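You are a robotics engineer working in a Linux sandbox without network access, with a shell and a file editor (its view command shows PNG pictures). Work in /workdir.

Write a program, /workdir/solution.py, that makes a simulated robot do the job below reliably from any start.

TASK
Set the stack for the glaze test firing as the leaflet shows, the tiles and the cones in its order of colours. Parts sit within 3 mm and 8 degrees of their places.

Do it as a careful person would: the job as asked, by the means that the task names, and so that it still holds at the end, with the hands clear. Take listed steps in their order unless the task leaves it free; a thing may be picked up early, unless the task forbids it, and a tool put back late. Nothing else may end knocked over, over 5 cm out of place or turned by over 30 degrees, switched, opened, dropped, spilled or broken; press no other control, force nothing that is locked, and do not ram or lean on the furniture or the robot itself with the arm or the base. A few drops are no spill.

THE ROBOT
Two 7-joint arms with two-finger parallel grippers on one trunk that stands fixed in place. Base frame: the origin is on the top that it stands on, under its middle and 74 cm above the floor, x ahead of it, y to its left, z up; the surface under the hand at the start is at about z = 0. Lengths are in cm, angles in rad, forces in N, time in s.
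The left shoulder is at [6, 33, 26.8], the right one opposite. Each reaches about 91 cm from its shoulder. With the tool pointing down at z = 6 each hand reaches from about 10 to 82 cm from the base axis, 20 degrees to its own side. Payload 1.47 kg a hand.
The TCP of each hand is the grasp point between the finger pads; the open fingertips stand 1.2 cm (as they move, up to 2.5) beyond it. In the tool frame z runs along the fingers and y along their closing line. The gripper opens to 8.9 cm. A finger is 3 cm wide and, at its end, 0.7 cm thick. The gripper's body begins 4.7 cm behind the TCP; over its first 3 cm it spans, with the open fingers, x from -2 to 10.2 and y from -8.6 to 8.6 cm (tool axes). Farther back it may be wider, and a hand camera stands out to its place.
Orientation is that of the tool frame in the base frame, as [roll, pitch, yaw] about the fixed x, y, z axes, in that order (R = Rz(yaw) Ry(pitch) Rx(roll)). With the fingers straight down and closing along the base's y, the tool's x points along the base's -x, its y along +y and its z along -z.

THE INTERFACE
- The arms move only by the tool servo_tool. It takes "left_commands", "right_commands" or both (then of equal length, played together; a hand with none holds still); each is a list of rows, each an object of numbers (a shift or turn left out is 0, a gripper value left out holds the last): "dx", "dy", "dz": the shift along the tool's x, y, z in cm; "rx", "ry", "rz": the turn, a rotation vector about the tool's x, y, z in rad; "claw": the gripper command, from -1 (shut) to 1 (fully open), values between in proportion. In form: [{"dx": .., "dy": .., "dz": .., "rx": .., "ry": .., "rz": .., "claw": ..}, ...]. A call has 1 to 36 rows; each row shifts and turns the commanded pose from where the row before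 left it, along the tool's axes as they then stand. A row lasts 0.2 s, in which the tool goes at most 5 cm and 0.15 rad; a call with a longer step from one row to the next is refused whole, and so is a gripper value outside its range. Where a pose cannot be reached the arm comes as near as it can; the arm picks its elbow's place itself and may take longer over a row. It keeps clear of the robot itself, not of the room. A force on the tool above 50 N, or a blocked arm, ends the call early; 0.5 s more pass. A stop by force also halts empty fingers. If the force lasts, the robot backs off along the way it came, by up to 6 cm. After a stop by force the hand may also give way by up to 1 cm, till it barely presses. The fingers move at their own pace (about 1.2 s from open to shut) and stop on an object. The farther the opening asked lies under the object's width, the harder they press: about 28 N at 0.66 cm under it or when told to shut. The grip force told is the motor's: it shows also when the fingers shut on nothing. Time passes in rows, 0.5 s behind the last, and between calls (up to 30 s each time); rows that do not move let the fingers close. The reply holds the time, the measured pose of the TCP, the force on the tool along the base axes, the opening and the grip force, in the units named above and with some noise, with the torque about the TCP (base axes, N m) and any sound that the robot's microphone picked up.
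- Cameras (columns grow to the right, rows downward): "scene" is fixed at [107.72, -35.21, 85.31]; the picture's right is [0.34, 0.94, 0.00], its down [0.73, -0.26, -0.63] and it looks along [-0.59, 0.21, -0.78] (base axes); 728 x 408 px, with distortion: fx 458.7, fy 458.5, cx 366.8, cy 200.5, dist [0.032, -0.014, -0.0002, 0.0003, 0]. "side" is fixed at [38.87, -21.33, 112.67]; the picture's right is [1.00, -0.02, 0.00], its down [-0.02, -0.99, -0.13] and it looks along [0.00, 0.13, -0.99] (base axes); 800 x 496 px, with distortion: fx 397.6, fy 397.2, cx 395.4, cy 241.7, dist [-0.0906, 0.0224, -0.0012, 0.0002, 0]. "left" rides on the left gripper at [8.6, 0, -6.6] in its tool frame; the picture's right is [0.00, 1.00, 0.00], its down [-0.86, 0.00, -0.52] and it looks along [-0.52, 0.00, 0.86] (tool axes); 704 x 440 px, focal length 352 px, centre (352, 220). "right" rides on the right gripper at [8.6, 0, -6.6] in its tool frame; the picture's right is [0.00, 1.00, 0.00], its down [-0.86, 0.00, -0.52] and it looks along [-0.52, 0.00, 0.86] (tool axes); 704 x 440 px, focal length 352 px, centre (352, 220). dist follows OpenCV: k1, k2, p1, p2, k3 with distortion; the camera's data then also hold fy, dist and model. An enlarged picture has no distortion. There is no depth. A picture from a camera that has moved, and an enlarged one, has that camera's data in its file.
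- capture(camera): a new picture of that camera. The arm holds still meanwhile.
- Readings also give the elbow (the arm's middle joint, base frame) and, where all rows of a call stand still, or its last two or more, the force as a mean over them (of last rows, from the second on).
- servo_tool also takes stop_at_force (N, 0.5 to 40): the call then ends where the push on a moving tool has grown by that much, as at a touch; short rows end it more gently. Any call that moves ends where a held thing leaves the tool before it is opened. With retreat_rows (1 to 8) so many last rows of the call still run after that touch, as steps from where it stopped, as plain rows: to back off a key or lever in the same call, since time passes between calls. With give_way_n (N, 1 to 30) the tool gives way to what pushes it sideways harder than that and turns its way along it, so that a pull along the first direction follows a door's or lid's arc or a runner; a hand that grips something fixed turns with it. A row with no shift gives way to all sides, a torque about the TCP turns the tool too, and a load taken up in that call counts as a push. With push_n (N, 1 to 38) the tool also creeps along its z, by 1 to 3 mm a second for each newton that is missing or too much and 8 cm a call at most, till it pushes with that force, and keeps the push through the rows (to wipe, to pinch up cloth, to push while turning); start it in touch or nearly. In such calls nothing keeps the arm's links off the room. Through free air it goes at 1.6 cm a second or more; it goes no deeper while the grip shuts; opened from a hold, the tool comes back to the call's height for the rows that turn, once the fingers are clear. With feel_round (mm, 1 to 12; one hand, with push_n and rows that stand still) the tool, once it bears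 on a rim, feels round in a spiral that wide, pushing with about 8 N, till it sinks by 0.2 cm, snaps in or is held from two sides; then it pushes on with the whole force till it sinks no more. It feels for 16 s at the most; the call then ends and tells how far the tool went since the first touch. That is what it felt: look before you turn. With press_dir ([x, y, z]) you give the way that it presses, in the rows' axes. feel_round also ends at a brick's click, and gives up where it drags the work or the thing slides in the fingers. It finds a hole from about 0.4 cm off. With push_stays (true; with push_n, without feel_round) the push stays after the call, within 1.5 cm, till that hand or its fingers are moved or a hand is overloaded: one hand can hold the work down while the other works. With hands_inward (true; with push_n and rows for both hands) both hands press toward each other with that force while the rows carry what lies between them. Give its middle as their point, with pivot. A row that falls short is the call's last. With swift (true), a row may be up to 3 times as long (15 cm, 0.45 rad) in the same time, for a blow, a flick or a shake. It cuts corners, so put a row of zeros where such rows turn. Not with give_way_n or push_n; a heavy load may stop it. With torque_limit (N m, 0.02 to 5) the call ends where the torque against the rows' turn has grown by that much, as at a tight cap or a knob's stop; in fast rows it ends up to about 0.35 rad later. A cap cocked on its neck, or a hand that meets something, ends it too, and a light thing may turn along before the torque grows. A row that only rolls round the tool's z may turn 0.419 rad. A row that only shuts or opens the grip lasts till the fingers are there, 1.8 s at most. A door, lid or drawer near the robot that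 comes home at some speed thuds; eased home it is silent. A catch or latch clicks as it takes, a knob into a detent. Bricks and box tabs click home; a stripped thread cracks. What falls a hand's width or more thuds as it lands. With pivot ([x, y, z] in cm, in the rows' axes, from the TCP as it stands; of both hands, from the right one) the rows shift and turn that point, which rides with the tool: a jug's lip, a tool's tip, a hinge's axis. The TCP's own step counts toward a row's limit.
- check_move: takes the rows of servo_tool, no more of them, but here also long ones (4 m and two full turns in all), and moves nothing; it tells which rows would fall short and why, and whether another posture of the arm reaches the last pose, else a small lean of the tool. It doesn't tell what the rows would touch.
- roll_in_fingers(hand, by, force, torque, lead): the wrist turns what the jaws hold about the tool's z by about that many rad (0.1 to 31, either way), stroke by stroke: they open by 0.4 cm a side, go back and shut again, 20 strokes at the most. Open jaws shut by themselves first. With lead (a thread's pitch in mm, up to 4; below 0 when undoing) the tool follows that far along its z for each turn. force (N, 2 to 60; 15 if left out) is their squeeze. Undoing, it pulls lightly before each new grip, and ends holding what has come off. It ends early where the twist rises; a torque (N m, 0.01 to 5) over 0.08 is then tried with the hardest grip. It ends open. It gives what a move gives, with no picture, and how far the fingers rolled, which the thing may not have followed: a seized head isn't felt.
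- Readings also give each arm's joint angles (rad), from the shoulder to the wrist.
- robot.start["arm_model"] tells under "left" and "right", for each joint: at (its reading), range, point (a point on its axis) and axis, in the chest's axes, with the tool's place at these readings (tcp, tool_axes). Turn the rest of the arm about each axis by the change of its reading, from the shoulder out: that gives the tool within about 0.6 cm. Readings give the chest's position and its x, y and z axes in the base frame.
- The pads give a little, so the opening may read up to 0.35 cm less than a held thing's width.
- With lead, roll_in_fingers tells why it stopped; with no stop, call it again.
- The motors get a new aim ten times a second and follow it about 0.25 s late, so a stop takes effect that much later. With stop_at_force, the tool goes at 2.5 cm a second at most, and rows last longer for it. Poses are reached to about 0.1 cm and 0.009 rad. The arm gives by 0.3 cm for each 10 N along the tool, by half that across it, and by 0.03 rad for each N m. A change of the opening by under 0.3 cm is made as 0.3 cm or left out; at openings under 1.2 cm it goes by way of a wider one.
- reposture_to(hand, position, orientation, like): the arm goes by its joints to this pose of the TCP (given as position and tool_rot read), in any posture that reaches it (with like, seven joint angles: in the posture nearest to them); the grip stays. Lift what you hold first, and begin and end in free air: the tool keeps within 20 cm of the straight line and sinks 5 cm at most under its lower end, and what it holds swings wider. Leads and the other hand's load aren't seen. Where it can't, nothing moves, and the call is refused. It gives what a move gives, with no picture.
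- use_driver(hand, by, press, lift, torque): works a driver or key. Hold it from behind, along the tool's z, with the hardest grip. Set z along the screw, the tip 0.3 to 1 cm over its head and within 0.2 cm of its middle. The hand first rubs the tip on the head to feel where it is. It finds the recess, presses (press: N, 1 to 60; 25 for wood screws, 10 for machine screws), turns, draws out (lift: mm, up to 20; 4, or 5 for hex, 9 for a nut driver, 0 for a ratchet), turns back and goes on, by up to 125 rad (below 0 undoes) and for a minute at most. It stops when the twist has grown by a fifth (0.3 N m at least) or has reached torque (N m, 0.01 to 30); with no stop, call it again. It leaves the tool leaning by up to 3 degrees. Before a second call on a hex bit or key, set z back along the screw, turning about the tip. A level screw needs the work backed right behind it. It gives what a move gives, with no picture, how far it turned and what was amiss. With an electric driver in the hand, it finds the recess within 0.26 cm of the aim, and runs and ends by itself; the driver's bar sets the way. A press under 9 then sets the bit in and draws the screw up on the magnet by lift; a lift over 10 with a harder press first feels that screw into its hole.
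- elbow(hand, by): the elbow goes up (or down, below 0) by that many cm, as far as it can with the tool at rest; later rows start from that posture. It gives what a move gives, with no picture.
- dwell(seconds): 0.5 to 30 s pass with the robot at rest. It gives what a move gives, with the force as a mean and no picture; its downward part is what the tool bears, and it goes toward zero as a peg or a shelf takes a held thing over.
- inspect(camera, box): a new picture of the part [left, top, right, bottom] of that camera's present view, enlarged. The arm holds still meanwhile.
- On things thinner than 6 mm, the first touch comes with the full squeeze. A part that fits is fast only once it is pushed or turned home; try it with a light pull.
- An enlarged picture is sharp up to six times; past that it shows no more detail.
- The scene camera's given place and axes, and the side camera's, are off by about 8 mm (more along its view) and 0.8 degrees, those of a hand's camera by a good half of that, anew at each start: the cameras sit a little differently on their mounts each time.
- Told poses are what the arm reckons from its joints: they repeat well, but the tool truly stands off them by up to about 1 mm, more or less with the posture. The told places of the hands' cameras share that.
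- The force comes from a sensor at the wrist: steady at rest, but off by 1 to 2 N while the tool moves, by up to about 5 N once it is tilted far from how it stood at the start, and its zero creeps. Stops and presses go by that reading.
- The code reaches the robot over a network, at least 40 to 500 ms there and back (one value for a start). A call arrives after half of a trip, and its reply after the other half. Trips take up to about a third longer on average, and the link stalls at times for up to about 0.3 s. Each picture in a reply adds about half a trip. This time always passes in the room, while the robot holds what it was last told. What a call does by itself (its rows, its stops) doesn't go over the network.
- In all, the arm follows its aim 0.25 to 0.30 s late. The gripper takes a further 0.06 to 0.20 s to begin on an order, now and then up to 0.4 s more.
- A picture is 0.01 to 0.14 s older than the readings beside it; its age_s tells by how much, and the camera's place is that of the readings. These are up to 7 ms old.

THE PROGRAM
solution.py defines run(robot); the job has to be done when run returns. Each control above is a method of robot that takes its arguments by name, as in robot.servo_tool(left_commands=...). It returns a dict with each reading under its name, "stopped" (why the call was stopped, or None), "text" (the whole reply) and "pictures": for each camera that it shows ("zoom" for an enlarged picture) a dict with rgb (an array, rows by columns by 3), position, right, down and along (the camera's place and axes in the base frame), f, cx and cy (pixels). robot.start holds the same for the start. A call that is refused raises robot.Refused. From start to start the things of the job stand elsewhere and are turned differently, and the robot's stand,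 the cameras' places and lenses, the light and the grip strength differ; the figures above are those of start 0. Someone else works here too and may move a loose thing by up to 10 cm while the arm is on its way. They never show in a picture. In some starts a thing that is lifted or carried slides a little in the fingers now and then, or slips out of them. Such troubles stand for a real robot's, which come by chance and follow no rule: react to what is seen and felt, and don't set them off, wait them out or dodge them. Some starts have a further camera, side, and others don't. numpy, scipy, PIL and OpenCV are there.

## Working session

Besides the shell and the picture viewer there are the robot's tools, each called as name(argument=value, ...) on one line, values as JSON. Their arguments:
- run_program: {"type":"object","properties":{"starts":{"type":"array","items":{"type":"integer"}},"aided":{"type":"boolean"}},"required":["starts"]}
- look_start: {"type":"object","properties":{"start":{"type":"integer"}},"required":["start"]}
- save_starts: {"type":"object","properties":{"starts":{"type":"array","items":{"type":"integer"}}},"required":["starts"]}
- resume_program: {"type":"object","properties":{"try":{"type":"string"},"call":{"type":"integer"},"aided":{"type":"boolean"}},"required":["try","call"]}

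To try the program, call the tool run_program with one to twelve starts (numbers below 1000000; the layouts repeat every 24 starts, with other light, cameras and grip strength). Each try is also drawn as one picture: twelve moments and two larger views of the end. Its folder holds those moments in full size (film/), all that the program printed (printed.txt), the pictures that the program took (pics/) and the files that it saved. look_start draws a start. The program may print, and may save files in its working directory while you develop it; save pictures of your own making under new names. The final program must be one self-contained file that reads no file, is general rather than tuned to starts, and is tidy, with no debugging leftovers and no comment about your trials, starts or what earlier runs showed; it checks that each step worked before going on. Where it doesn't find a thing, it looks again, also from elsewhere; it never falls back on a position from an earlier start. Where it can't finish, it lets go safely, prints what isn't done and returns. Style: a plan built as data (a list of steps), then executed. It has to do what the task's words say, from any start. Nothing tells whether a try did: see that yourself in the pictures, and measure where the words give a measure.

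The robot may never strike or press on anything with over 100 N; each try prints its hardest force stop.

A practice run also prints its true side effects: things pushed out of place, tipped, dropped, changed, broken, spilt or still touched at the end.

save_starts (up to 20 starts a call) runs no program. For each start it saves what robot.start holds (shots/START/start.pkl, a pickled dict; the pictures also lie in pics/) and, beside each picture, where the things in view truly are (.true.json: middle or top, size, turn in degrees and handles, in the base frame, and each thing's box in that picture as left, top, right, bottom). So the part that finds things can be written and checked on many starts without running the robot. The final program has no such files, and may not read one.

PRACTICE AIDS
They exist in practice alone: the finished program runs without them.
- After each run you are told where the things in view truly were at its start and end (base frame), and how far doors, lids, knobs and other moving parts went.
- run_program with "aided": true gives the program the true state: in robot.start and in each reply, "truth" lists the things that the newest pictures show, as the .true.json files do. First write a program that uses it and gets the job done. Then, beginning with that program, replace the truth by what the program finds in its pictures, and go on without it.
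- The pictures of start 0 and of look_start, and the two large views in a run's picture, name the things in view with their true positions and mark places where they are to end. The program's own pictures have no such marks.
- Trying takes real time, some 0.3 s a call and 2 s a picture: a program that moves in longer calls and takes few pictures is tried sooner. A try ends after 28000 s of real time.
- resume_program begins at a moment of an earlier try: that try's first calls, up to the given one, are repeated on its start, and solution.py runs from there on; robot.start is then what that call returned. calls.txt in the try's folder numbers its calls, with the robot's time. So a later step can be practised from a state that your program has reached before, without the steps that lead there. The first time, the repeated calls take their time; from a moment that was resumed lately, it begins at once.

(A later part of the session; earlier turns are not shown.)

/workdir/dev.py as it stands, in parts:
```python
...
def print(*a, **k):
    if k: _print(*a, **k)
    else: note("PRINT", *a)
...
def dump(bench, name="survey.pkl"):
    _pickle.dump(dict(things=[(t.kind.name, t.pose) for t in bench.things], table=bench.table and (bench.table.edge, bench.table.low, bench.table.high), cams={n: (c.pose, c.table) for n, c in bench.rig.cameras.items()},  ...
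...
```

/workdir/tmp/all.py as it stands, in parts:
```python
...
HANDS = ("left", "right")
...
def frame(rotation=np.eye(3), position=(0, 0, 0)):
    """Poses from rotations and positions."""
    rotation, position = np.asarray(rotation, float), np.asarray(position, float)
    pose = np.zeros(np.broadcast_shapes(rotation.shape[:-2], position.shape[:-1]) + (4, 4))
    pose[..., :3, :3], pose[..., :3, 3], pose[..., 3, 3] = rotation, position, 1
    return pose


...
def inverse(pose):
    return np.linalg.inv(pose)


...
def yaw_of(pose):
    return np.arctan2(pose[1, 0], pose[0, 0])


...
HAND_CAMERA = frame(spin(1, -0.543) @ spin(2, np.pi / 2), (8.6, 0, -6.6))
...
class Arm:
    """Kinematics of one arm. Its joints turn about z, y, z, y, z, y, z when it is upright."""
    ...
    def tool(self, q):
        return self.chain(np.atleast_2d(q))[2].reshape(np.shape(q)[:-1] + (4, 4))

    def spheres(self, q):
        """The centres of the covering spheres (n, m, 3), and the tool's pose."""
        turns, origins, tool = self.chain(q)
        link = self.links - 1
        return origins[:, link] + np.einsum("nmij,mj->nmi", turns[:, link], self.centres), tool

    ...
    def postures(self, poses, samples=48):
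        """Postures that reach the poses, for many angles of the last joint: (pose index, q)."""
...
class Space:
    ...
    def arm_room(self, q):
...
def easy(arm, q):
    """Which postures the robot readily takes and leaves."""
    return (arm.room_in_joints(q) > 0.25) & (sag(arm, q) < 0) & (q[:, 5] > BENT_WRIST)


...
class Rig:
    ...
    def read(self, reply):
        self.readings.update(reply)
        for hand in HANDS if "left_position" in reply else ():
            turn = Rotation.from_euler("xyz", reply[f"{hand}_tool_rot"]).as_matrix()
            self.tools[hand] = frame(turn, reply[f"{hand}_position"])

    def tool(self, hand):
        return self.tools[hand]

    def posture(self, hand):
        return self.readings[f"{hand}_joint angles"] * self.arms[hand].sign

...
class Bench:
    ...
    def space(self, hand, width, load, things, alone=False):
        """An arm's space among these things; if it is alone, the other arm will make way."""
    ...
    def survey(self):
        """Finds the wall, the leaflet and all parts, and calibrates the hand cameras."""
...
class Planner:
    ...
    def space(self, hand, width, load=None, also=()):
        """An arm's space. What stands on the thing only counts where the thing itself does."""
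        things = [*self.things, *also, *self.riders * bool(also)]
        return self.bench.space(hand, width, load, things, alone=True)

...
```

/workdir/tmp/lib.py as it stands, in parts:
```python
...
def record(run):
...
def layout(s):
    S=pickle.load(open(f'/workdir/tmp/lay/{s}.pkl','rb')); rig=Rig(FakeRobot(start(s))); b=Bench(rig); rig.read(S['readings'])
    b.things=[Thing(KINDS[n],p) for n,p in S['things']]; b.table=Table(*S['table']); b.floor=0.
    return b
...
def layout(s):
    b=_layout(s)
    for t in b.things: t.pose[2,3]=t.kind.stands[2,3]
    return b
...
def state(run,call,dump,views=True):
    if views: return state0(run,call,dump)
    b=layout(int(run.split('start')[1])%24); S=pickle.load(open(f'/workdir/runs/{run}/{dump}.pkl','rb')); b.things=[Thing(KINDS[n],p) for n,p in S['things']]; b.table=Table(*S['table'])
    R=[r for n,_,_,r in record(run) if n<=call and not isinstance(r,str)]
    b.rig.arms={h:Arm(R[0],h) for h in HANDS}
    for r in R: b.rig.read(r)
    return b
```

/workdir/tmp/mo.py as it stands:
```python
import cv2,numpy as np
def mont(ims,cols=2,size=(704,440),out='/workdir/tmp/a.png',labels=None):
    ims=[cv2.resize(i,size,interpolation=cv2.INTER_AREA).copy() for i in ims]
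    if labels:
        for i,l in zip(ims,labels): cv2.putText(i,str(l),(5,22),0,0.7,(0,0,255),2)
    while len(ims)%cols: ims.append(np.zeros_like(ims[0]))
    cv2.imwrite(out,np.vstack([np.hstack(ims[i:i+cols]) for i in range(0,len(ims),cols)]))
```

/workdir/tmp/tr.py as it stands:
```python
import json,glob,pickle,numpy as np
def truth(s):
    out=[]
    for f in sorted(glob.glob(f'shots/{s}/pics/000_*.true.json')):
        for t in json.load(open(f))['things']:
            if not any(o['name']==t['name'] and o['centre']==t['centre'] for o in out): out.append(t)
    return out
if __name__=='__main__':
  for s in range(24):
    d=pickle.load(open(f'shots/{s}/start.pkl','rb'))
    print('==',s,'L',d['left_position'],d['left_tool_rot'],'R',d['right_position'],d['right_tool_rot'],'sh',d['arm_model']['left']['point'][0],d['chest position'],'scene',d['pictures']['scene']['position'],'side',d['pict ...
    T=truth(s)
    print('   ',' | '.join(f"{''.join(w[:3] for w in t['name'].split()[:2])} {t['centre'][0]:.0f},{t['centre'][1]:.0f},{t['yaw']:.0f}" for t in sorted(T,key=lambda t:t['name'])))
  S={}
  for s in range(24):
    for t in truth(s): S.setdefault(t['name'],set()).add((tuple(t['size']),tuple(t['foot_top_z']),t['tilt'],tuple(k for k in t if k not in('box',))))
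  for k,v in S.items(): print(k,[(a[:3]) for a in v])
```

```bash
cd /workdir && cat dev.py 2>/dev/null || cat src/../dev.py; ls; cat tmp/lg.sh; cat tmp/ed.py
```

```text
import pickle as _pickle, time as _time, traceback as _tb
_log = open("log.txt", "w", buffering=1)
_now = {"n": 0, "t": 0}
np.set_printoptions(precision=3, suppress=True, linewidth=200, legacy="1.25")
def note(*a): print(f"[{_now['n']} t{_now['t']:.0f} c{_time.process_time():.0f}]", *a, file=_log)
_print = print
def print(*a, **k):
    if k: _print(*a, **k)
    else: note("PRINT", *a)
_NAMES = {'marked bottom shelf': BOTTOM_SHELF, 'spigot prop': PROP, 'prop extension': EXTENSION, 'slotted tile setter': SETTER, 'thin top shelf': TOP_SHELF, 'cone plaque': PLAQUE, 'trial cup': CUP}
_NAMES.update({f'{c} trial tile': k for c, k in TILES.items()}); _NAMES.update({f'{c} witness cone': k for c, k in CONES.items()})
def wrap(angle, period=2 * np.pi): return (angle + period / 2) % period - period / 2
def off(thing):
    """estimate minus truth"""
    T = [t for t in _now.get("truth") or [] if _NAMES.get(t["name"]) is thing.kind]
    if not T: return ""
    c = apply(thing.pose, thing.kind.corners); mid = thing.middle
    mids = [mid] if thing.kind.turns != 3 else [mid + (thing.pose @ at(yaw=a))[:3, 1] * 0.26 for a in (0, 2.094, 4.189)]
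    t, m = min(((t, m) for t in T for m in mids), key=lambda p: length(p[1] - p[0]["centre"]))
    ya = np.degrees(wrap(yaw_of(thing.pose) - np.radians(t["yaw"]), 2 * np.pi / thing.kind.turns)) if thing.kind.turns else 0
    return f"ERR{(m - t['centre']).round(2)} {ya:.1f}"
def dump(bench, name="survey.pkl"):
    _pickle.dump(dict(things=[(t.kind.name, t.pose) for t in bench.things], table=bench.table and (bench.table.edge, bench.table.low, bench.table.high), cams={n: (c.pose, c.table) for n, c in bench.rig.cameras.items()}, views=[v.pose for v in bench.views]), open(name, "wb"))
_run = run
def run(robot):
    rec = open("rec.pkl", "wb")
    def strip(r): return {k: ({n: {a: b for a, b in p.items() if a != "rgb"} for n, p in v.items()} if k == "pictures" else v) for k, v in r.items()}
    _pickle.dump(("start", {}, strip(robot.start)), rec)
    class Spy:
        Refused = robot.Refused; start = robot.start
        def __getattr__(self, name):
            def f(**k):
                try: r = getattr(robot, name)(**k)
                except robot.Refused as e:
                    _pickle.dump((name, k, str(e)), rec); rec.flush(); note("REFUSED", name, e); raise
                _now["n"] += 1; _now["t"] = r.get("t", _now["t"]); _now["truth"] = r.get("truth", _now.get("truth"))
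                _pickle.dump((name, k, strip(r)), rec); rec.flush()
                if r.get("stopped") and "as much as was asked" not in r["stopped"]: note("STOPPED", name, r["stopped"])
                return r
            return f
    t = _time.time()
    try: _run(Spy())
    except Exception:
        note(_tb.format_exc()); _print(_tb.format_exc().splitlines()[-1])
    _print(f"sim {_now['t']:.0f} real {_time.time() - t:.0f} cpu {_time.process_time():.0f} calls {_now['n']}")


# ---- injected drops
DROP = 0.0
_fault = {"rng": None, "done": set(), "armed": None}
def _drop(rig, hand, what):
    load = rig.loads[hand]
    note("INJECT", what, load.kind.name, (rig.tool(hand) @ load.pose)[:3, 3].round(1))
    rig.jaws(hand, min(rig.width(hand) + 1.6, FULL_OPENING)); rig.call("dwell", seconds=0.5); rig.jaws(hand, 0)
    raise Trouble("the held thing left the tool (injected)")
_pick = Handler.pick
def _pick2(self, thing, leg):
    if _fault["rng"] is None: _fault["rng"] = np.random.default_rng(int(abs(self.rig.robot.start["left_position"][0]) * 1e3) + SALT)
    rng = _fault["rng"]; first = thing not in _fault["done"]; _fault["done"].add(thing)
    if not first or rng.random() > DROP * WEIGHT.get(thing.kind.name.split()[-1], 1): return _pick(self, thing, leg)
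    if rng.random() < TRAVEL:
        _pick(self, thing, leg); _fault["armed"] = rng.uniform(0.2, 1); return
    shift = self.grasp(thing, leg)
    if shift is None: return
    way = shift @ leg.station.loaded; high = rng.uniform(3, 8)
    path = [between(a, b, n / 5) for a, b in itertools.pairwise(way) for n in range(1, 6)]
    self.reach(leg.hand, [p for p in path if p[2, 3] < way[0][2, 3] + high] or path[:1], 0.8)
    _drop(self.rig, leg.hand, "lift")
Handler.pick = _pick2
_travel = Bench.travel
def _travel2(self, hand, route):
    if _fault["armed"] and self.rig.loads[hand]:
        path = np.array([self.rig.posture(hand), *route]); x = _fault["armed"] * len(route); _fault["armed"] = None; n = min(int(x), len(route) - 1)
        _travel(self, hand, [*route[:n], path[n] + (x - n) * (path[n + 1] - path[n])])
        _drop(self.rig, hand, "travel")
    return _travel(self, hand, route)
Bench.travel = _travel2
_do = Job.do
def _do2(self, step):
    try: _do(self, step)
    except (Stuck, Trouble) as e:
        if not DROP or getattr(step, "kind", None) in (SETTER, PROP, EXTENSION, TOP_SHELF, PLAQUE): raise
        note("GIVEUP", step.name, e)
        for h in HANDS:
            if self.rig.loads[h]: raise
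        if hasattr(step, "kind"): self.skip = getattr(self, "skip", []) + [step.name]
Job.do = _do2
_check = Job.check
Job.check = lambda self, c: _check(self, c._replace(steps=[s for s in c.steps if s.name not in getattr(self, "skip", [])]))
SALT, TRAVEL, WEIGHT = 0, 0.25, {"shelf": 0.7, "prop": 0.6, "extension": 0.5, "tile": 1.2, "cone": 1.2, "cup": 1.5}
build.py
dev.py
pics
runs
shots
solution.py
src
start0
tmp
# usage: lg RUN [from-pattern]
lg(){ sed -n "/${2:-STEP}/,\$p" runs/$1/log.txt | grep -v '^  \|^$' | sed 's/ c[0-9]*\]/]/; s/  */ /g' | cut -c1-${3:-200}; }
# usage: pr RUNPREFIX  -> deduped troubles
pr(){ for d in $(ls -d runs/$1_start* | sort -V); do echo "== $d"; grep 'PRINT\|STOPPED\|REFUSED\|NUDGE\|reloc\|replan\|rival\|Error' $d/log.txt | sed 's/ t[0-9]* c[0-9]*\]/]/; s/  */ /g' | cut -c1-${2:-120} | awk '{k=$2 $3 $4 $5 $6 $7 $8; if(!(k in s)) print; s[k]=1}' | head -${3:-7}; done; }
rng () 
{ 
    awk -v a=$2 -v b=$3 '{n=substr($1,2)+0} n>=a&&n<=b' runs/$1/log.txt | sed 's/ t[0-9]* c[0-9]*\]/]/; s/  */ /g' | cut -c1-${4:-130}
}
ts () 
{ 
    awk '/STEP top shelf/{p=1} p{print} /DONE top shelf/{exit}' runs/$1/log.txt | sed 's/ t[0-9]* c[0-9]*\]/]/; s/  */ /g' | grep -v "make way\|refit bottom" | cut -c1-${2:-110} | head -${3:-14}
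}
dr(){ for d in $(ls -d runs/$1* | sort -V); do echo "== $d"; grep 'INJECT\|PRINT\|STOPPED\|reloc\|GIVEUP\|Error\|Stuck\|STEP.*\[.*\]' $d/log.txt | grep -v "injected\|slipped out" | sed 's/ t[0-9]* c[0-9]*\]/]/; s/  */ /g; s/PRINT //' | cut -c1-${2:-100} | awk '{k=$2 $3 $4 $5 $6 $7 $8 $9; if(k!=p) print; p=k}' | head -${3:-60}; done; }
def sub(f,a,b,n=1):
    f='/workdir/src/'+[x for x in __import__('os').listdir('/workdir/src') if x.startswith(f)][0]
    s=open(f).read(); assert s.count(a)==n,(f,a[:60],s.count(a)); open(f,'w').write(s.replace(a,b))
def between(f,a,b,new):
    """replace from a up to (not including) b"""
    f='/workdir/src/'+[x for x in __import__('os').listdir('/workdir/src') if x.startswith(f)][0]
    s=open(f).read(); assert s.count(a)==1,(a,s.count(a)); i=s.index(a); j=s.index(b,i+1) if b else len(s); open(f,'w').write(s[:i]+new+s[j:])
```

```bash
cd /workdir && python - <<'E'
import json,glob,os,numpy as np
caps=[l.split()[0] for l in open('runs/030_start141/calls.txt') if 'capture' in l or 'inspect' in l]
pics=sorted(glob.glob('runs/030_start141/pics/*.json'))
pics=[p for p in pics if not os.path.basename(p).startswith('000')]
print(len(caps),len(pics))
for c,p in zip(caps,pics):
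    if 268<int(c)<345:
        j=json.load(open(p)); print(c,os.path.basename(p),np.round(j['position'],1),np.round(j['along'],2))
print(j.keys())
E
```

```text
153 153
274 316_right.json [51.7 21.5 16.7] [ 0.39 -0.66 -0.64]
276 318_right.json [56.  20.1 11.4] [ 0.39 -0.66 -0.64]
289 332_left.json [41.6 -3.6 51.8] [ 0.72 -0.35 -0.6 ]
291 334_left.json [ 58.4 -10.9  55.7] [-0.05 -0.13 -0.99]
300 344_left.json [46.7 20.  33.8] [ 0.68 -0.73 -0.12]
304 348_left.json [62.3 -5.8 59.4] [ 0.02  0.29 -0.96]
322 368_right.json [ 72.1 -23.4  60.7] [-0.25  0.16 -0.96]
324 370_right.json [ 55.8 -42.3  50.3] [ 0.4   0.73 -0.56]
336 382_left.json [ 21.2 -20.   47.2] [ 0.34  0.44 -0.83]
339 385_left.json [60.5  7.6 30.5] [-0.62 -0.05 -0.78]
342 389_left.json [30.2 22.  32. ] [ 0.29 -0.68 -0.67]
dict_keys(['position', 'right', 'down', 'along', 'f', 'cx', 'cy', 'age_s'])
```

```bash
cd /workdir && cat > solution.py <<'E'
import pickle
def run(robot):
    s = robot.start
    print(s["text"][:1500])
    pickle.dump({k: v for k, v in s.items() if k != "pictures"}, open("state.pkl", "wb"))
    for cam in ("scene", "side", "right", "left"):
        try: robot.capture(camera=cam)
        except Exception as e: print(cam, e)
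E
```

```text
(no output)
```

resume_program(try="030_start141", call=293)

```text
start 141: the program ran to its end; ended at 605 s after 4 calls; force stops 0; side effects: ks top is still touched; picture: runs/031_start141/film.png
truly, at the start (base frame, cm): marked bottom shelf middle [40.0, 0.5, 0.8], turned 0.0 degrees; spigot prop middle [39.5, -14.4, 3.0], turned 48.0 degrees; prop extension middle [14.8, -4.1, 1.4], turned 153.0 degrees; spigot prop middle [30.5, -25.0, 3.0], turned 52.0 degrees; prop extension middle [-3.9, -11.1, 1.4], turned 76.0 degrees; spigot prop middle [24.8, -0.7, 3.0], turned 13.0 degrees; prop extension middle [4.2, -8.4, 1.4], turned 138.0 degrees; slotted tile setter middle [2.3, -19.8, 1.0], turned 8.0 degrees; blue trial tile middle [14.2, 10.9, 3.6], turned 8.0 degrees; green trial tile middle [20.0, 11.7, 3.6], turned 8.0 degrees; red trial tile middle [8.5, 10.0, 3.6], turned 8.0 degrees; thin top shelf middle [67.8, 7.6, 3.3], turned -17.0 degrees; cone plaque middle [47.1, -27.2, 0.8], turned -75.0 degrees; yellow witness cone middle [34.9, -12.1, 3.0], turned -2.0 degrees; pink witness cone middle [49.7, 15.5, 3.0], turned 80.0 degrees; grey witness cone middle [82.6, 5.0, 3.0], turned -16.0 degrees
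truly, at the end (base frame, cm): marked bottom shelf middle [40.0, 0.5, 0.8], turned 0.0 degrees; spigot prop middle [31.7, -5.7, 4.6], turned 63.0 degrees; prop extension middle [39.9, 6.7, 8.0], turned 108.0 degrees; spigot prop middle [48.3, -5.7, 4.6], turned 81.0 degrees; prop extension middle [48.2, -5.6, 8.0], turned -60.0 degrees; spigot prop middle [39.9, 6.8, 4.6], turned -18.0 degrees; prop extension middle [31.6, -5.8, 8.0], turned 78.0 degrees; slotted tile setter middle [40.0, 0.2, 2.6], turned 180.0 degrees; blue trial tile middle [35.1, 0.3, 5.2], turned 0.0 degrees; green trial tile middle [40.1, 0.2, 5.2], turned 0.0 degrees; red trial tile middle [45.0, 0.2, 5.2], turned 0.0 degrees; thin top shelf middle [59.9, -16.0, 28.7], turned 95.0 degrees; cone plaque middle [47.1, -27.2, 0.8], turned -75.0 degrees; yellow witness cone middle [34.9, -12.1, 3.0], turned -2.0 degrees; pink witness cone middle [49.7, 15.5, 3.0], turned 80.0 degrees; grey witness cone middle [82.6, 5.0, 3.0], turned -16.0 degrees
t: 604.0
left_position: [64.22, -3.59, 48.33]
left_tool_rot: [-1.811, -0.401, -2.013]
left_contact_force: [-0.1, -0.5, 0.8]
left_wrist_torque: [0.07, 0.08, 0.08]
left_width: 3.28
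left_finger_force: 0.0
left_joint angles: [-0.716, 0.654, 1.573, 1.719, -1.946, 0.419, 0.197]
left_elbow: [22.91, 40.71, 49.99]
right_position: [60.72, -26.27, 28.76]
right_tool_rot: [1.567, 0.0, -3.075]
right_contact_force: [0.7, 0.0, -5.3]
right_wrist_torque: [-0.48, -0.03, 0.1]
right_width: 0.91
right_finger_force: 28.2
right_joint angles: [-0.466, 0.632, 0.161, 1.581, 1.253, 1.84, 2.484]
right_elbow: [25.6, -41.89, 47.41]
the left forearm leant on something, up to 92 N
chest position: [-0.01, -0.01, 26.8]
chest axes: [[1.0, 0.0, -0.0001], [0.0, 1.0, 0.0], [0.0001, 0.0, 1.0]]
hardest press of base, trunk or arm so far: 55 N
stops so far: 1
stopped (left hand): the arm was blocked (forearm on something outside); the commanded pose is now the measured one
```

```bash
cd /workdir && ls runs/031_start141/pics | tail -12; python - <<'E'
import glob
from PIL import Image
ps=sorted(glob.glob('runs/031_start141/pics/*.png'))[-4:]
print(ps)
ims=[Image.open(p).convert('RGB').resize((700,420)) for p in ps]
m=Image.new('RGB',(1400,840))
for i,im in enumerate(ims): m.paste(im,((i%2)*700,(i//2)*420))
m.save('tmp/a.png')
E
cat src/20_arm.py | sed -n 1,90p
```

```text
338_scene.json
338_scene.png
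339_side.json
339_side.png
340_right.json
340_right.png
341_left.json
341_left.png
['runs/031_start141/pics/338_scene.png', 'runs/031_start141/pics/339_side.png', 'runs/031_start141/pics/340_right.png', 'runs/031_start141/pics/341_left.png']
# --------------------------------------------------------------------------- the robot

FULL_OPENING = 8.9
# Spheres that cover the right arm, as (link, from, to, radius, count) in the axes of each
# link. The left arm is its mirror image.
ARM_SPHERES = [
    (2, (0, 7, 0), (0, 7, 11), 6.0, 3), (2, (0, 0, 12), (0, 0, 22), 5.3, 3),
    (3, (2.5, 1, 26), (5.25, 2, 29.3), 5.9, 2),
    (4, (0, -6, 0), (-7.75, -6, 7.5), 5.7, 3), (4, (-7.75, 0, 8), (-7.75, 0, 21), 5.0, 4),
    (5, (0, -4, -10), (0, -6, 0), 4.7, 3),
    (6, (0, 1, 0), (0, 1, 0), 5.0, 1), (6, (-7.6, 0, -2), (-7.6, 0, 8), 4.7, 3),
    (7, (0, 0, -12.5), (0, 0, -7), 5.5, 2), (7, (-6, 0, -10.5), (-9.2, 0, -8.3), 2.4, 2),
    (7, (0, -4.5, -4.5), (0, 4.5, -4.5), 3.2, 2), (7, (0, -1.5, 0), (0, 1.5, 0), 3.0, 2),
]
HAND_CAMERA = frame(spin(1, -0.543) @ spin(2, np.pi / 2), (8.6, 0, -6.6))


def fingertip_reach(width):
    """How far the fingertips stand beyond the TCP at an opening."""
    return np.sqrt(5.5 ** 2 - (width / 2 - 0.9) ** 2) - 3.0


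@functools.cache
def finger_solids(width):
    """Pad, finger and knuckle on either side, in tool axes."""
    tip, inner = fingertip_reach(width), width / 2
    elbow_y, elbow_z = inner + 5.25 - 0.1 * width, -3.4 - 0.4 * width
    shapes = [
        np.vstack([box((-1.6, 1.6), (inner, inner + 0.7), (tip,)),
                   box((-1.6, 1.6), (inner, inner + 1.3), (tip - 1.0, tip - 4.1))]),
        box((-1.6, 1.6), (inner + 0.5, inner + 2.0), (tip - 3.8, -4.8)),
        np.vstack([box((-0.7, 0.7), (inner + 1.5,), (tip - 4.0,)),
                   box((-0.7, 0.7), (elbow_y,), (elbow_z + 0.3, elbow_z - 0.5)),
                   box((-0.7, 0.7), (4.5,), (-5.0, elbow_z - 2.0))]),
    ]
    return [Solid(shape * (1, side, 1)) for shape in shapes for side in (1, -1)]


HAND_SOLIDS = [Solid(corners) for corners in (
    np.vstack([slab(4.8, 9.8, (-4.8,)), slab(5.8, 10.4, (-9,)), slab(7.5, 8.8, (-15.6,))]),
    box((-5.8, -3.0), (-1.8, 1.8), (-8.2, -12.0)),
    np.vstack([box((7.5, 10.9), (-1.3, 1.3), (-6.6, -10.0)), box((3.0,), (-0.5, 0.5), (-12.8,))]),
    box((-1, 1), (-5.6, 5.6), (-15.6, -17.6)),
)]


def skin(solids, spacing):
    """Points about that far apart along all lines between the corners of the solids."""
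    points = []
    for solid in solids:
        lines = [np.linspace(a, b, int(length(b - a) / spacing) + 2)
                 for a, b in itertools.combinations(solid.corners, 2)]
        inner = np.vstack(lines)
        inner = inner[solid.distance(inner) > -0.05]
        inner = np.vstack([solid.corners, inner])
        first = np.unique(np.floor(inner / spacing), axis=0, return_index=True)[1]
        points.append(inner[np.union1d(first, np.arange(len(solid.corners)))])
    return np.vstack(points)


@functools.cache
def hand_skin(width):
    """Points that cover the gripper, and the room that each should have beyond a finger's."""
    fingers = finger_solids(width)
    parts = skin(fingers[:2], 1.0), skin(fingers[2:], 1.5), skin(HAND_SOLIDS, 2.4)
    return np.vstack(parts), np.repeat([0, 0.2, 0.4], [len(part) for part in parts])


class Arm:
    """Kinematics of one arm. Its joints turn about z, y, z, y, z, y, z when it is upright."""

    def __init__(self, start, hand):
        model = start["arm_model"][hand]
        chest = np.array(start["chest axes"]).T
        points = np.array(model["point"]) @ chest.T + start["chest position"]
        axes = np.array(model["axis"]) @ chest.T
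        tool = frame(chest @ np.array(model["tool_axes"]).T,
                     chest @ model["tcp"] + start["chest position"])
        for joint in range(6, -1, -1):
            back = Rotation.from_rotvec(-model["at"][joint] * axes[joint]).as_matrix()
            undo = frame(back, points[joint] - back @ points[joint])
            points[joint:], axes[joint:] = apply(undo, points[joint:]), axes[joint:] @ back.T
            tool = undo @ tool
        self.sign = np.sign(axes.sum(1))
        self.limits = np.sort(np.array(model["range"]) * self.sign[:, None], axis=1)
        self.shoulder = points[1]
        foot = dict(x=self.shoulder[0], y=self.shoulder[1], corners=12)
        self.column = [Solid(cylinder(5.4, 0, 32.5, **foot)), Solid(cylinder(6.6, 0, 1.5, **foot)),
                       Solid(box((-10, 0), (-3, 3), (0, 5)) + self.shoulder * (1, 1, 0))]
        # The robot keeps the fingers out of this oval round the arm's foot.
```

View /workdir/tmp/a.png

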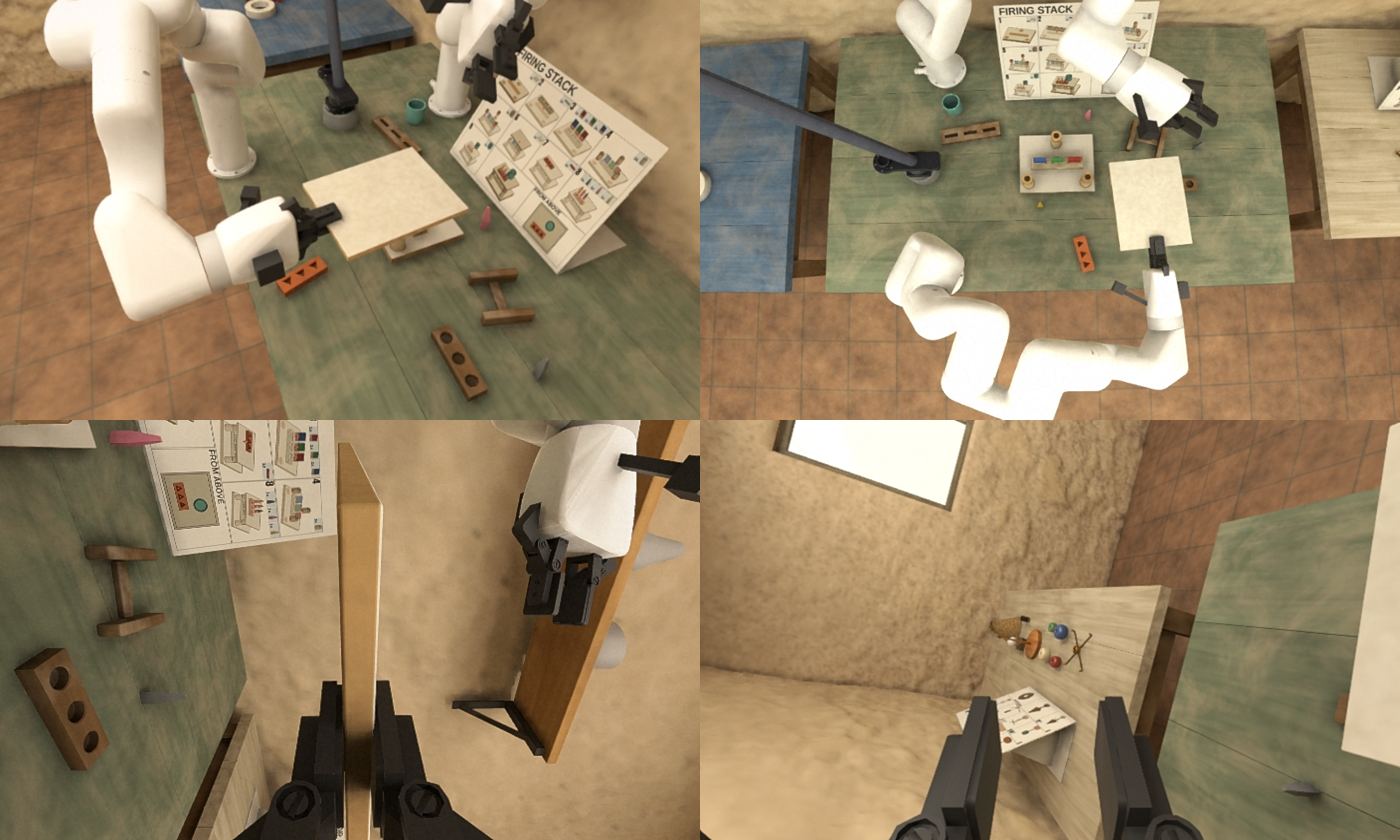

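```bash
cd /workdir && cp tmp/final_v1.py solution.py; sed -n 90,172p src/20_arm.py; ls -d runs/*start{21,45,69,93,117}; cat src/65_table.py; cat tmp/lib.py | head -80
```

```text
        # The robot keeps the fingers out of this oval round the arm's foot.
        post = cylinder(6.55, 0, 15, corners=16) + self.shoulder * (1, 1, 0)
        self.shield = Solid(np.vstack([post + (1.6, 0, 0), post - (5, 0, 0)]))
        self.upper, self.fore, self.wrist = (
            (b - a) * (1, 0, 1) for a, b in
            ((points[1], points[3]), (points[3], points[5]), (points[5], tool[:3, 3])))
        self.tool_axes = tool[:3, :3].round()
        self.links = np.concatenate([[s[0]] * s[4] for s in ARM_SPHERES])
        self.centres = np.vstack([np.linspace(s[1], s[2], s[4]) for s in ARM_SPHERES])
        self.centres[:, 1] *= 1 if hand == "right" else -1
        self.radii = np.concatenate([[s[3]] * s[4] for s in ARM_SPHERES])

    def chain(self, q):
        """For postures (n, 7): the axes and origin of each link, and the tool's pose."""
        turns = [spin(2, q[:, 0])]
        for joint in range(1, 7):
            turns.append(turns[-1] @ spin(1 if joint % 2 else 2, q[:, joint]))
        shoulder = np.broadcast_to(self.shoulder, (len(q), 3))
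        elbow = shoulder + turns[2] @ self.upper
        wrist = elbow + turns[3] @ self.fore
        tcp = wrist + turns[5] @ self.wrist
        origins = np.stack([shoulder, shoulder, shoulder, elbow, wrist, wrist, tcp], 1)
        return np.stack(turns, 1), origins, frame(turns[6] @ self.tool_axes, tcp)

    def tool(self, q):
        return self.chain(np.atleast_2d(q))[2].reshape(np.shape(q)[:-1] + (4, 4))

    def spheres(self, q):
        """The centres of the covering spheres (n, m, 3), and the tool's pose."""
        turns, origins, tool = self.chain(q)
        link = self.links - 1
        return origins[:, link] + np.einsum("nmij,mj->nmi", turns[:, link], self.centres), tool

    def room_in_joints(self, q):
        return np.minimum(q - self.limits[:, 0], self.limits[:, 1] - q).min(-1)

    def postures(self, poses, samples=48):
        """Postures that reach the poses, for many angles of the last joint: (pose index, q)."""
        last = np.tile(np.linspace(*self.limits[6] * 0.97, samples), len(poses))
        index = np.repeat(np.arange(len(poses)), samples)
        sixth = poses[index, :3, :3] @ self.tool_axes.T @ spin(2, -last)
        reach = poses[index, :3, 3] - sixth @ self.wrist - self.shoulder
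        upper, fore = length(self.upper), length(self.fore)
        bend = (length(reach) ** 2 - upper ** 2 - fore ** 2) / (2 * upper * fore)
        index, last, sixth, reach, bend = (
            a[np.abs(bend) < 1] for a in (index, last, sixth, reach, bend))
        elbow = (np.arccos(bend) + np.arctan2(self.upper[0], self.upper[2])
                 - np.arctan2(self.fore[0], self.fore[2]))
        span = self.upper + spin(1, elbow) @ self.fore
        lean = np.arctan2(span[:, 0], span[:, 2])
        line = (spin(2, np.arctan2(reach[:, 1], reach[:, 0]))
                @ spin(1, np.arccos(reach[:, 2] / length(reach))))
        # The elbow swivels about that line until the forearm is square to the sixth axis.
        x, y, z = np.einsum("nji,nj->in", line, sixth[:, :, 1])
        ratio = -z / (np.tan(elbow - lean) * np.hypot(x, y) + 1e-12)
        found = []
        for side, flip in itertools.product((1, -1), repeat=2):
            swivel = np.arctan2(y, x) + side * np.arccos(ratio.clip(-1, 1))
            third = line @ spin(2, swivel) @ spin(1, -lean)
            rest = np.swapaxes(third @ spin(1, elbow), 1, 2) @ sixth
            q = np.c_[np.arctan2(flip * third[:, 1, 2], flip * third[:, 0, 2]),
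                      flip * np.arccos(third[:, 2, 2].clip(-1, 1)),
                      np.arctan2(flip * third[:, 2, 1], -flip * third[:, 2, 0]), elbow,
                      np.arctan2(-rest[:, 0, 1], rest[:, 1, 1]),
                      np.arctan2(-rest[:, 2, 0], rest[:, 2, 2]), last]
            good = (np.abs(ratio) < 1) & (self.room_in_joints(q) > 0.06)
            found.append((index[good], q[good]))
        return tuple(np.concatenate(column) for column in zip(*found))

    def follow(self, q, poses, rounds=3):
        """The postures after small steps to the poses with the least joint motion."""
        for _ in range(rounds):
            turns, origins, tool = self.chain(q)
            axes = np.stack([turns[:, j, :, 1 if j % 2 else 2] for j in range(7)], 1)
            jacobian = np.concatenate([np.cross(axes, tool[:, None, :3, 3] - origins), 20 * axes], 2)
            turn = np.cross(tool[:, :3, :3], poses[:, :3, :3], axis=1).sum(2) / 2
            error = np.concatenate([poses[:, :3, 3] - tool[:, :3, 3], 20 * turn], 1)
            normal = np.swapaxes(jacobian, 1, 2) @ jacobian + 0.3 * np.eye(6)
            step = (jacobian @ np.linalg.solve(normal, error[..., None]))[..., 0]
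            q = q + step.clip(-0.4, 0.4)
        return q


runs/008_start21
runs/010_start21
runs/018_start21
runs/026_start69
runs/027_start69
runs/028_start117
# ------------------------------------------------------------------- the table and the wall

class Table:
    """The table top, as a rectangle in the axes of its back edge (x points into the wall)."""

    def __init__(self, edge, low, high):
        self.edge, self.low, self.high = edge, low, high

    def area(self, step, centre=(0, 0, 0), reach=np.inf):
        """A grid of points on the top, up to that reach from a centre."""
        middle = apply(inverse(self.edge), np.array([centre], float))[0, :2].clip(self.low, self.high)
        xs, ys = (np.arange(a, b, step) for a, b in
                  zip(np.maximum(self.low, middle - reach), np.minimum(self.high, middle + reach)))
        x, y = np.meshgrid(xs, ys, indexing="ij")
        return apply(self.edge, np.stack([x, y, 0 * x], -1))


def measure_table(views):
    """Finds the table's top and the side on which the wall stands. None if that does not show."""
    area = box(np.arange(-50, 150), np.arange(-120, 120), (0,)).reshape(200, 240, 3)
    votes = {colour: np.zeros(area.shape[:2]) for colour in ("table", "cream", "brown")}
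    seen = np.full(area.shape[:2], 0.1)
    for view in views:
        sees = view.sees(area.reshape(-1, 3)).reshape(area.shape[:2])
        sees &= length(area - view.eye[:3, 3]) < 3 * view.eye[2, 3]
        pixels = view.project(area)[0]
        seen += sees
        for colour, vote in votes.items():
            vote += sees * view.chance(colour, pixels)
    top, wall, floor = (cv2.GaussianBlur(vote / seen, (0, 0), 2) for vote in votes.values())
    fall = -np.stack(np.gradient(top), -1)
    border = (top * (wall + floor) > 0.1) & (length(fall) > 0.03)
    _, labels, sizes, _ = cv2.connectedComponentsWithStats(np.uint8(top > 0.5))
    inside = area[(labels > 0) & (sizes[labels, cv2.CC_STAT_AREA] > 300)]
    if len(inside) < 1000:
        return None

    def border_length(angle):
        """The length of the longest straight border that faces that way."""
        normal = np.array([np.cos(angle), np.sin(angle)])
        weights = (fall[border] @ normal).clip(0) ** 5 / length(fall[border]) ** 4
        counts = np.histogram(area[border][:, :2] @ normal, 800, (-200, 200), weights=weights)[0]
        return gaussian_filter1d(counts.astype(float), 2).max()

    sides = np.radians(np.arange(90)[:, None] + (0, 90, 180, 270))
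    options = []
    for angle in max(sides, key=lambda four: sum(border_length(a) ** 2 for a in four)):
        local = apply(at(yaw=-angle), inside)[:, :2]
        low, high = np.sort(local, axis=0)[[25, -25]]
        beyond = area @ spin(2, angle)[:, 0] - high[0]
        evidence = (wall - 2 * floor)[(beyond > 4) & (beyond < 40)].sum()
        options.append((evidence * (high[0] - low[0] < 100) * (high[0] > 38), angle, low, high))
    options.sort(key=lambda option: -option[0])
    evidence, angle, low, high = options[0]
    note("table", np.degrees(angle).round(), low.round(1), high.round(1), [round(o[0]) for o in options])  #D
    if evidence < 100 + 2 * max(options[1][0], 0):
        return None
    return Table(at(yaw=angle) @ at(high[0]), low - (high[0] - 1, -1), high - (high[0] + 1, 1))
import glob,pickle,time,sys,json
sys.path.insert(0,'/workdir/tmp')
from mo import mont
from tr import truth
exec(compile(''.join(open(f).read() for f in sorted(glob.glob('/workdir/src/*.py'))),'/workdir/tmp/all.py','exec'))
open('/workdir/tmp/all.py','w').write(''.join(open(f).read() for f in sorted(glob.glob('/workdir/src/*.py'))))
np.set_printoptions(precision=3,suppress=True,linewidth=170,legacy="1.25")
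def note(*a): print(*a)
def wrap(angle, period=2 * np.pi): return (angle + period / 2) % period - period / 2
NAMES={'marked bottom shelf':BOTTOM_SHELF,'spigot prop':PROP,'prop extension':EXTENSION,'slotted tile setter':SETTER,'thin top shelf':TOP_SHELF,'cone plaque':PLAQUE,'trial cup':CUP}
NAMES.update({f'{c} trial tile':k for c,k in TILES.items()});NAMES.update({f'{c} witness cone':k for c,k in CONES.items()})
def true_things(T):
    out=[]
    for t in T:
        k=NAMES[t['name']];c=t['centre']
        P=at(c[0],c[1],t['foot_top_z'][0],np.radians(t['yaw']))
        out.append(Thing(k,P))
    return out
def start(s): return pickle.load(open(f'/workdir/shots/{s}/start.pkl','rb'))
def screens_of(st):
    C=[];R=[];S=[]
    for h in HANDS:
        a=Arm(st,h);q=np.array(st[h+'_joint angles'])*a.sign;c,T=a.spheres(q[None]);C.append(c[0]);R.append(a.radii)
        S+=[s.moved(T[0]) for s in finger_solids(8.9)+HAND_SOLIDS[:2]]
    return Screens(S,np.vstack(C),np.concatenate(R))
PAL=dict(table=(60,110,60),white=(255,255,255),cream=(150,220,240),tan=(60,140,200),brown=(30,50,100),orange=(0,100,255),red=(0,0,200),green=(0,220,0),blue=(255,0,0),yellow=(0,240,240),pink=(200,100,255),grey=(128,128,128),teal=(160,160,0),black=(0,0,0))
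def classes(v):
    im=np.zeros(v.bins.shape+(3,))
    for c in COLOURS: im+=CHANCES[c][v.bins][...,None]*PAL[c]
    return im.astype(np.uint8)
def draw(v,things,k=2,im=None):
    im=cv2.resize(v.rgb[...,::-1] if im is None else im,None,fx=k,fy=k,interpolation=cv2.INTER_CUBIC)
    for t in things:
        sc=Screens([s for o in things if o is not t for s in o.solids])
        i,P,n,c,_=edges_in_view(v,t,sc)
        for u,cc in zip((v.project(P)[0]+.5)*k-.5,c): cv2.circle(im,(int(u[0]*16),int(u[1]*16)),14,(255,0,255) if cc else (255,255,0),-1,cv2.LINE_AA,4)
    return im
def record(run):
    out=[];n=0
    with open(f'/workdir/runs/{run}/rec.pkl','rb') as f:
        while True:
            try: name,k,r=pickle.load(f)
            except Exception: return out
            if name!='start' and not isinstance(r,str): n+=1
            out.append((n,name,k,r))

class FakeRobot:
    class Refused(Exception): pass
    def __init__(s,st): s.start=st
def load_run(run,upto=None):
    """rig and list of (call, name, View) of a run"""
    rec=record(run); st=dict(rec[0][3])
    files=sorted(glob.glob(f'/workdir/runs/{run}/pics/*.png'),key=lambda f:int(f.split('/')[-1].split('_')[0]))
    for n in st['pictures']: st['pictures'][n]['rgb']=cv2.imread(f'/workdir/runs/{run}/pics/000_{n}.png')[...,::-1].copy()
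    files=[f for f in files if not f.split('/')[-1].startswith('000')]
    rig=Rig(FakeRobot(st)); out=[(0,n,rig.view(n,st['pictures'][n])) for n in rig.cameras]
    for n,name,k,r in rec[1:]:
        if isinstance(r,str): continue
        if upto is not None and n>upto: break
        rig.read(r)
        for cam,p in r.get('pictures',{}).items():
            f=files.pop(0); p['rgb']=cv2.imread(f)[...,::-1].copy()
            out.append((n,k['camera'],rig.view(k['camera'],p)))
    for name,c in rig.cameras.items(): c.balance([v for _,m,v in out if m==name])
    return rig,out
KINDS={k.name:k for k in [BOTTOM_SHELF,LEAFLET,RACK,CONE_STAND,SHELF_REST,*LOOSE_KINDS]}
def true_pose(t):
    k=NAMES[t['name']];c=t['centre'];P=at(c[0],c[1],t['foot_top_z'][0],np.radians(t['yaw']))
    return k,P
def load_bench(run,upto=None,survey=None):
    rig,vs=load_run(run,upto); keep=dict(rig.tools); b=Bench(rig); rig.tools=keep; S=pickle.load(open(f'/workdir/runs/{survey or run}/survey.pkl','rb'))
    b.things=[Thing(KINDS[n],p) for n,p in S['things']]; b.table=Table(*S['table']); b.floor=0.
    for n,(p,t) in S['cams'].items(): rig.cameras[n].pose=p; rig.cameras[n].table=t; rig.cameras[n].calibrated=True
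    b.views=[v for _,_,v in vs]; b.first_views={n:v for _,n,v in vs[:3]}
    for v,p in zip(b.views,S['views']): v.pose=p
    return b
def layout(s):
    S=pickle.load(open(f'/workdir/tmp/lay/{s}.pkl','rb')); rig=Rig(FakeRobot(start(s))); b=Bench(rig); rig.read(S['readings'])
    b.things=[Thing(KINDS[n],p) for n,p in S['things']]; b.table=Table(*S['table']); b.floor=0.
    return bls: cannot access 'runs/*start45': No such file or directory
ls: cannot access 'runs/*start93': No such file or directory
```

```bash
cd /workdir/tmp && cat > t110.py <<'E'
from lib import *
st=pickle.load(open('/workdir/runs/031_start141/state.pkl','rb'))
b=layout(21); rig=b.rig
print('edge',b.table.edge[:2,3],np.degrees(yaw_of(b.table.edge)))
for r in ('027_start69','028_start117'):
    S=pickle.load(open(f'/workdir/runs/{r}/survey.pkl','rb')); print(r,S['table'][0][:2,3],np.degrees(yaw_of(S['table'][0])))
rig.read(st); arm=rig.arms['left']; q=rig.posture('left'); print(q, arm.limits)
c,T=arm.spheres(q[None]); print(T[0][:3,3])
for l,cc,r in zip(arm.links,c[0],arm.radii): print(l,cc.round(1),r, 'ymax',round(cc[1]+r,1))
j=json.load(open('/workdir/runs/030_start141/pics/334_left.json'))
E=frame(np.array([j['right'],j['down'],j['along']]).T,j['position']); tool=E@inverse(HAND_CAMERA); print(tool[:3,3])
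i,Q=arm.postures(tool[None],24); ok=easy(arm,Q); print(Q[ok].round(2)); print(b.space('left',0,None,b.things,True).arm_room(Q[ok]))
E
python t110.py
```

```text
edge [ 0. 46.] 90.0
027_start69 [ 0. 45.] 90.0
028_start117 [ 0. 45.] 90.0
[ 0.716  0.654 -1.573  1.719  1.946  0.419 -0.197] [[-3.054  3.054]
 [-2.025  2.059]
 [-3.054  3.054]
 [-0.052  3.159]
 [-3.054  3.054]
 [-1.658  3.107]
 [-3.054  3.054]]
[64.234 -3.535 48.352]
2 [10.6 27.7 26.8] 6.0 ymax 33.7
2 [13.1 29.9 31.2] 6.0 ymax 35.9
2 [15.6 32.1 35.5] 6.0 ymax 38.1
2 [11.5 37.8 36.3] 5.3 ymax 43.1
2 [13.8 39.8 40.3] 5.3 ymax 45.1
2 [16.1 41.8 44.3] 5.3 ymax 47.1
3 [19. 41. 48.] 5.9 ymax 46.9
3 [21.7 39.7 51.3] 5.9 ymax 45.6
4 [26.5 43.9 46.4] 5.7 ymax 49.6
4 [30.8 41.9 49. ] 5.7 ymax 47.6
4 [35.1 40.  51.6] 5.7 ymax 45.7
4 [31.8 36.5 55.2] 5.0 ymax 41.5
4 [34.3 33.  54.7] 5.0 ymax 38.0
4 [36.8 29.5 54.2] 5.0 ymax 34.5
4 [39.3 26.  53.7] 5.0 ymax 31.0
5 [42.4 23.7 57.2] 4.7 ymax 28.4
5 [45.6 19.7 57.5] 4.7 ymax 24.4
5 [48.8 15.8 57.9] 4.7 ymax 20.5
6 [46.7 15.3 51.2] 5.0 ymax 20.3
6 [41.8  9.8 54.2] 4.7 ymax 14.5
6 [46.   7.3 53.1] 4.7 ymax 12.0
6 [50.2  4.8 52. ] 4.7 ymax 9.5
7 [53.7  2.7 51.1] 5.5 ymax 8.2
7 [58.4 -0.1 49.9] 5.5 ymax 5.4
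7 [53.1 -3.3 53. ] 2.4 ymax -0.9
7 [53.7 -7.1 53.8] 2.4 ymax -4.7
7 [62.2 -0.2 53.4] 3.2 ymax 3.0
7 [58.8 -2.4 45.3] 3.2 ymax 0.8
7 [64.8 -3.2 49.7] 3.0 ymax -0.2
7 [63.7 -3.9 47. ] 3.0 ymax -0.9
[ 54.529 -10.134  45.547]
[[ 0.29  0.68 -1.6   1.34  0.91  1.22 -0.64]
 [ 0.11  0.31 -1.03  1.39  0.35  1.01 -0.39]
 [-0.99  0.2   0.31  1.4  -0.13  0.98 -0.13]
 [-1.68  0.44  1.29  1.37 -0.62  1.09  0.13]
 [ 1.46 -0.44 -1.85  1.37 -0.62  1.09  0.13]]
[3.503 3.183 1.51  0.746 0.746]
```

```bash
cd /workdir/tmp && cat > t111.py <<'E'
from lib import *
import os
rows=[]
for d in sorted(glob.glob('/workdir/runs/02[5-9]_start*')):
    run=os.path.basename(d)
    if not os.path.exists(d+'/rec.pkl'): continue
    rec=record(run); last=dict(rec[0][3]); st=rec[0][3]
    arms={h:Arm(st,h) for h in HANDS}
    for n,name,k,r in rec[1:]:
        if isinstance(r,str): continue
        if name=='reposture_to':
            h=k['hand']; s=arms[h].sign
            q0=np.array(last[h+'_joint angles'])*s; q1=np.array(r[h+'_joint angles'])*s; like=np.array(k['like'])*s
            rows.append((run,n,h,q0,like,q1,r['t']-last['t'],r.get('stopped'),r['text']))
        last.update(r)
pickle.dump(rows,open('repos.pkl','wb'))
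dev=np.array([np.abs(r[4]-r[5]).max() for r in rows]); print(len(rows),[(t,(dev>t).sum()) for t in (.02,.05,.1,.2,.4,.8)])
for i in np.argsort(-dev)[:25]:
    r=rows[i]; print(r[0],r[1],r[2],round(dev[i],2),r[4].round(2),(r[5]-r[4]).round(2),round(r[6],1),(r[7] or '')[:30])
E
python t111.py
```

```text
7082 [(0.02, 4768), (0.05, 2169), (0.1, 225), (0.2, 41), (0.4, 17), (0.8, 8)]
027_start95 267 left 3.77 [-1.15 -1.15 -0.11  2.79  0.22  1.31  1.38] [ 0.74  1.36 -0.68 -0.79 -0.22 -0.53 -3.77] 0.6 stopped (right hand): the arm 
025_start49 13 right 3.63 [-0.51 -1.12  0.    2.1   0.4   1.97 -0.99] [ 0.75  0.44 -0.13 -0.28 -3.42 -3.63  3.62] 6.0 
025_start49 249 right 3.0 [ 0.23 -1.08  0.01  1.82 -0.06  1.34 -2.63] [-0.77  0.6  -0.04 -0.8  -2.47 -3.    2.72] 7.1 
026_start62 208 left 2.48 [ 0.09 -0.05 -0.66  2.34 -0.78 -0.84  2.51] [-0.83 -0.23  1.07 -0.27  2.31  1.56 -2.48] 3.6 stopped (left hand): the arm w
027_start95 266 left 2.16 [-0.9  -1.07 -0.39  2.8  -0.04  1.19 -0.2 ] [ 0.5   1.27 -0.4  -0.78  0.05 -0.4  -2.16] 1.3 stopped (left hand): the arm w
028_start95 328 left 1.8 [ 1.36 -0.77 -2.51  2.32 -0.65 -1.19 -1.81] [-1.8   1.75  1.59 -0.12  0.32 -0.46  0.99] 2.7 
026_start71 37 right 1.14 [ 1.34 -1.04  0.05  0.6   0.87  1.43  2.39] [-0.06  0.28 -1.12 -0.46  1.14  0.25  0.13] 4.4 
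029_start130 167 left 0.99 [ 0.19  0.01 -1.26  1.97 -0.09  2.36 -0.71] [-0.98 -0.01  0.99 -0.    0.    0.    0.01] 2.9 
025_start57 24 left 0.57 [-0.14  1.2  -2.39  1.35  0.75  2.26  0.99] [ 0.5  -0.57  0.41  0.07 -0.55 -0.31  0.54] 1.9 
026_start67 43 left 0.57 [-0.36  1.15 -2.65  1.27  1.16  2.64 -2.3 ] [ 0.57 -0.37  0.39  0.1  -0.48 -0.46  0.38] 2.5 
028_start105 142 left 0.51 [-0.97  0.58  0.45  0.12 -1.    2.04 -2.01] [-0.07 -0.28 -0.32  0.51  0.42 -0.22  0.1 ] 2.3 
025_start54 12 right 0.44 [ 0.96  0.61 -0.28  0.19  0.35  2.61  1.95] [-0.04 -0.24  0.3   0.44 -0.25 -0.21  0.02] 2.7 
025_start59 11 right 0.44 [ 1.77 -1.14 -0.63  1.54 -0.48  2.49 -2.57] [-0.42  0.28 -0.12  0.05  0.13 -0.18 -0.44] 3.8 
028_start91 40 left 0.44 [ 0.17  0.87 -1.73  1.31 -0.65  1.92 -0.87] [-0.05 -0.33  0.44 -0.05 -0.34  0.23  0.19] 1.8 
028_start106 231 left 0.42 [-0.74  0.63  0.41  0.19 -0.08  1.32 -0.53] [ 0.02 -0.23 -0.34  0.42  0.35 -0.19 -0.09] 1.9 
026_start69 433 left 0.41 [-0.6   0.03 -0.25  1.96  0.01  1.15 -0.84] [-0.41  0.    0.41 -0.01 -0.01  0.    0.  ] 1.8 
026_start64 415 left 0.4 [ 0.31 -0.04 -0.67  2.07 -0.47  2.47 -0.71] [-0.4   0.01  0.4  -0.    0.   -0.01 -0.01] 3.5 
025_start48 23 right 0.39 [ 1.75 -1.11 -0.6   1.75  0.18  2.27  2.11] [-0.39  0.24 -0.02 -0.03  0.09  0.09 -0.39] 5.9 
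028_start117 306 right 0.37 [-0.37  0.03 -0.49  2.33  1.13  1.99  2.25] [-0.37 -0.01  0.37  0.   -0.   -0.01  0.  ] 2.1 
026_start64 88 left 0.37 [-0.79  0.64  0.07  0.2   0.88  2.28  0.94] [-0.12 -0.2   0.28  0.37 -0.23 -0.15 -0.1 ] 2.6 
029_start125 325 left 0.31 [-0.95 -0.01  0.19  1.3  -0.51  2.2   1.24] [ 0.31 -0.   -0.31  0.   -0.    0.    0.  ] 5.0 
027_start61 40 right 0.31 [ 0.73  0.03  0.08  1.99 -0.12  0.82 -0.08] [ 0.31  0.   -0.31 -0.    0.01  0.   -0.01] 3.2 
025_start49 111 left 0.29 [-0.42  0.01 -0.54  2.21  0.01  0.93  0.74] [-0.28  0.    0.29 -0.   -0.    0.    0.  ] 2.7 
029_start129 252 left 0.28 [-0.43  0.76 -0.2   0.35  0.05  0.9  -1.76] [-0.06 -0.03  0.28  0.05 -0.28 -0.02  0.06] 1.6 
026_start63 70 left 0.28 [-0.23  0.02 -0.54  2.19  0.01  0.93 -0.75] [-0.28 -0.01  0.28  0.   -0.01 -0.01  0.  ] 2.1 
```

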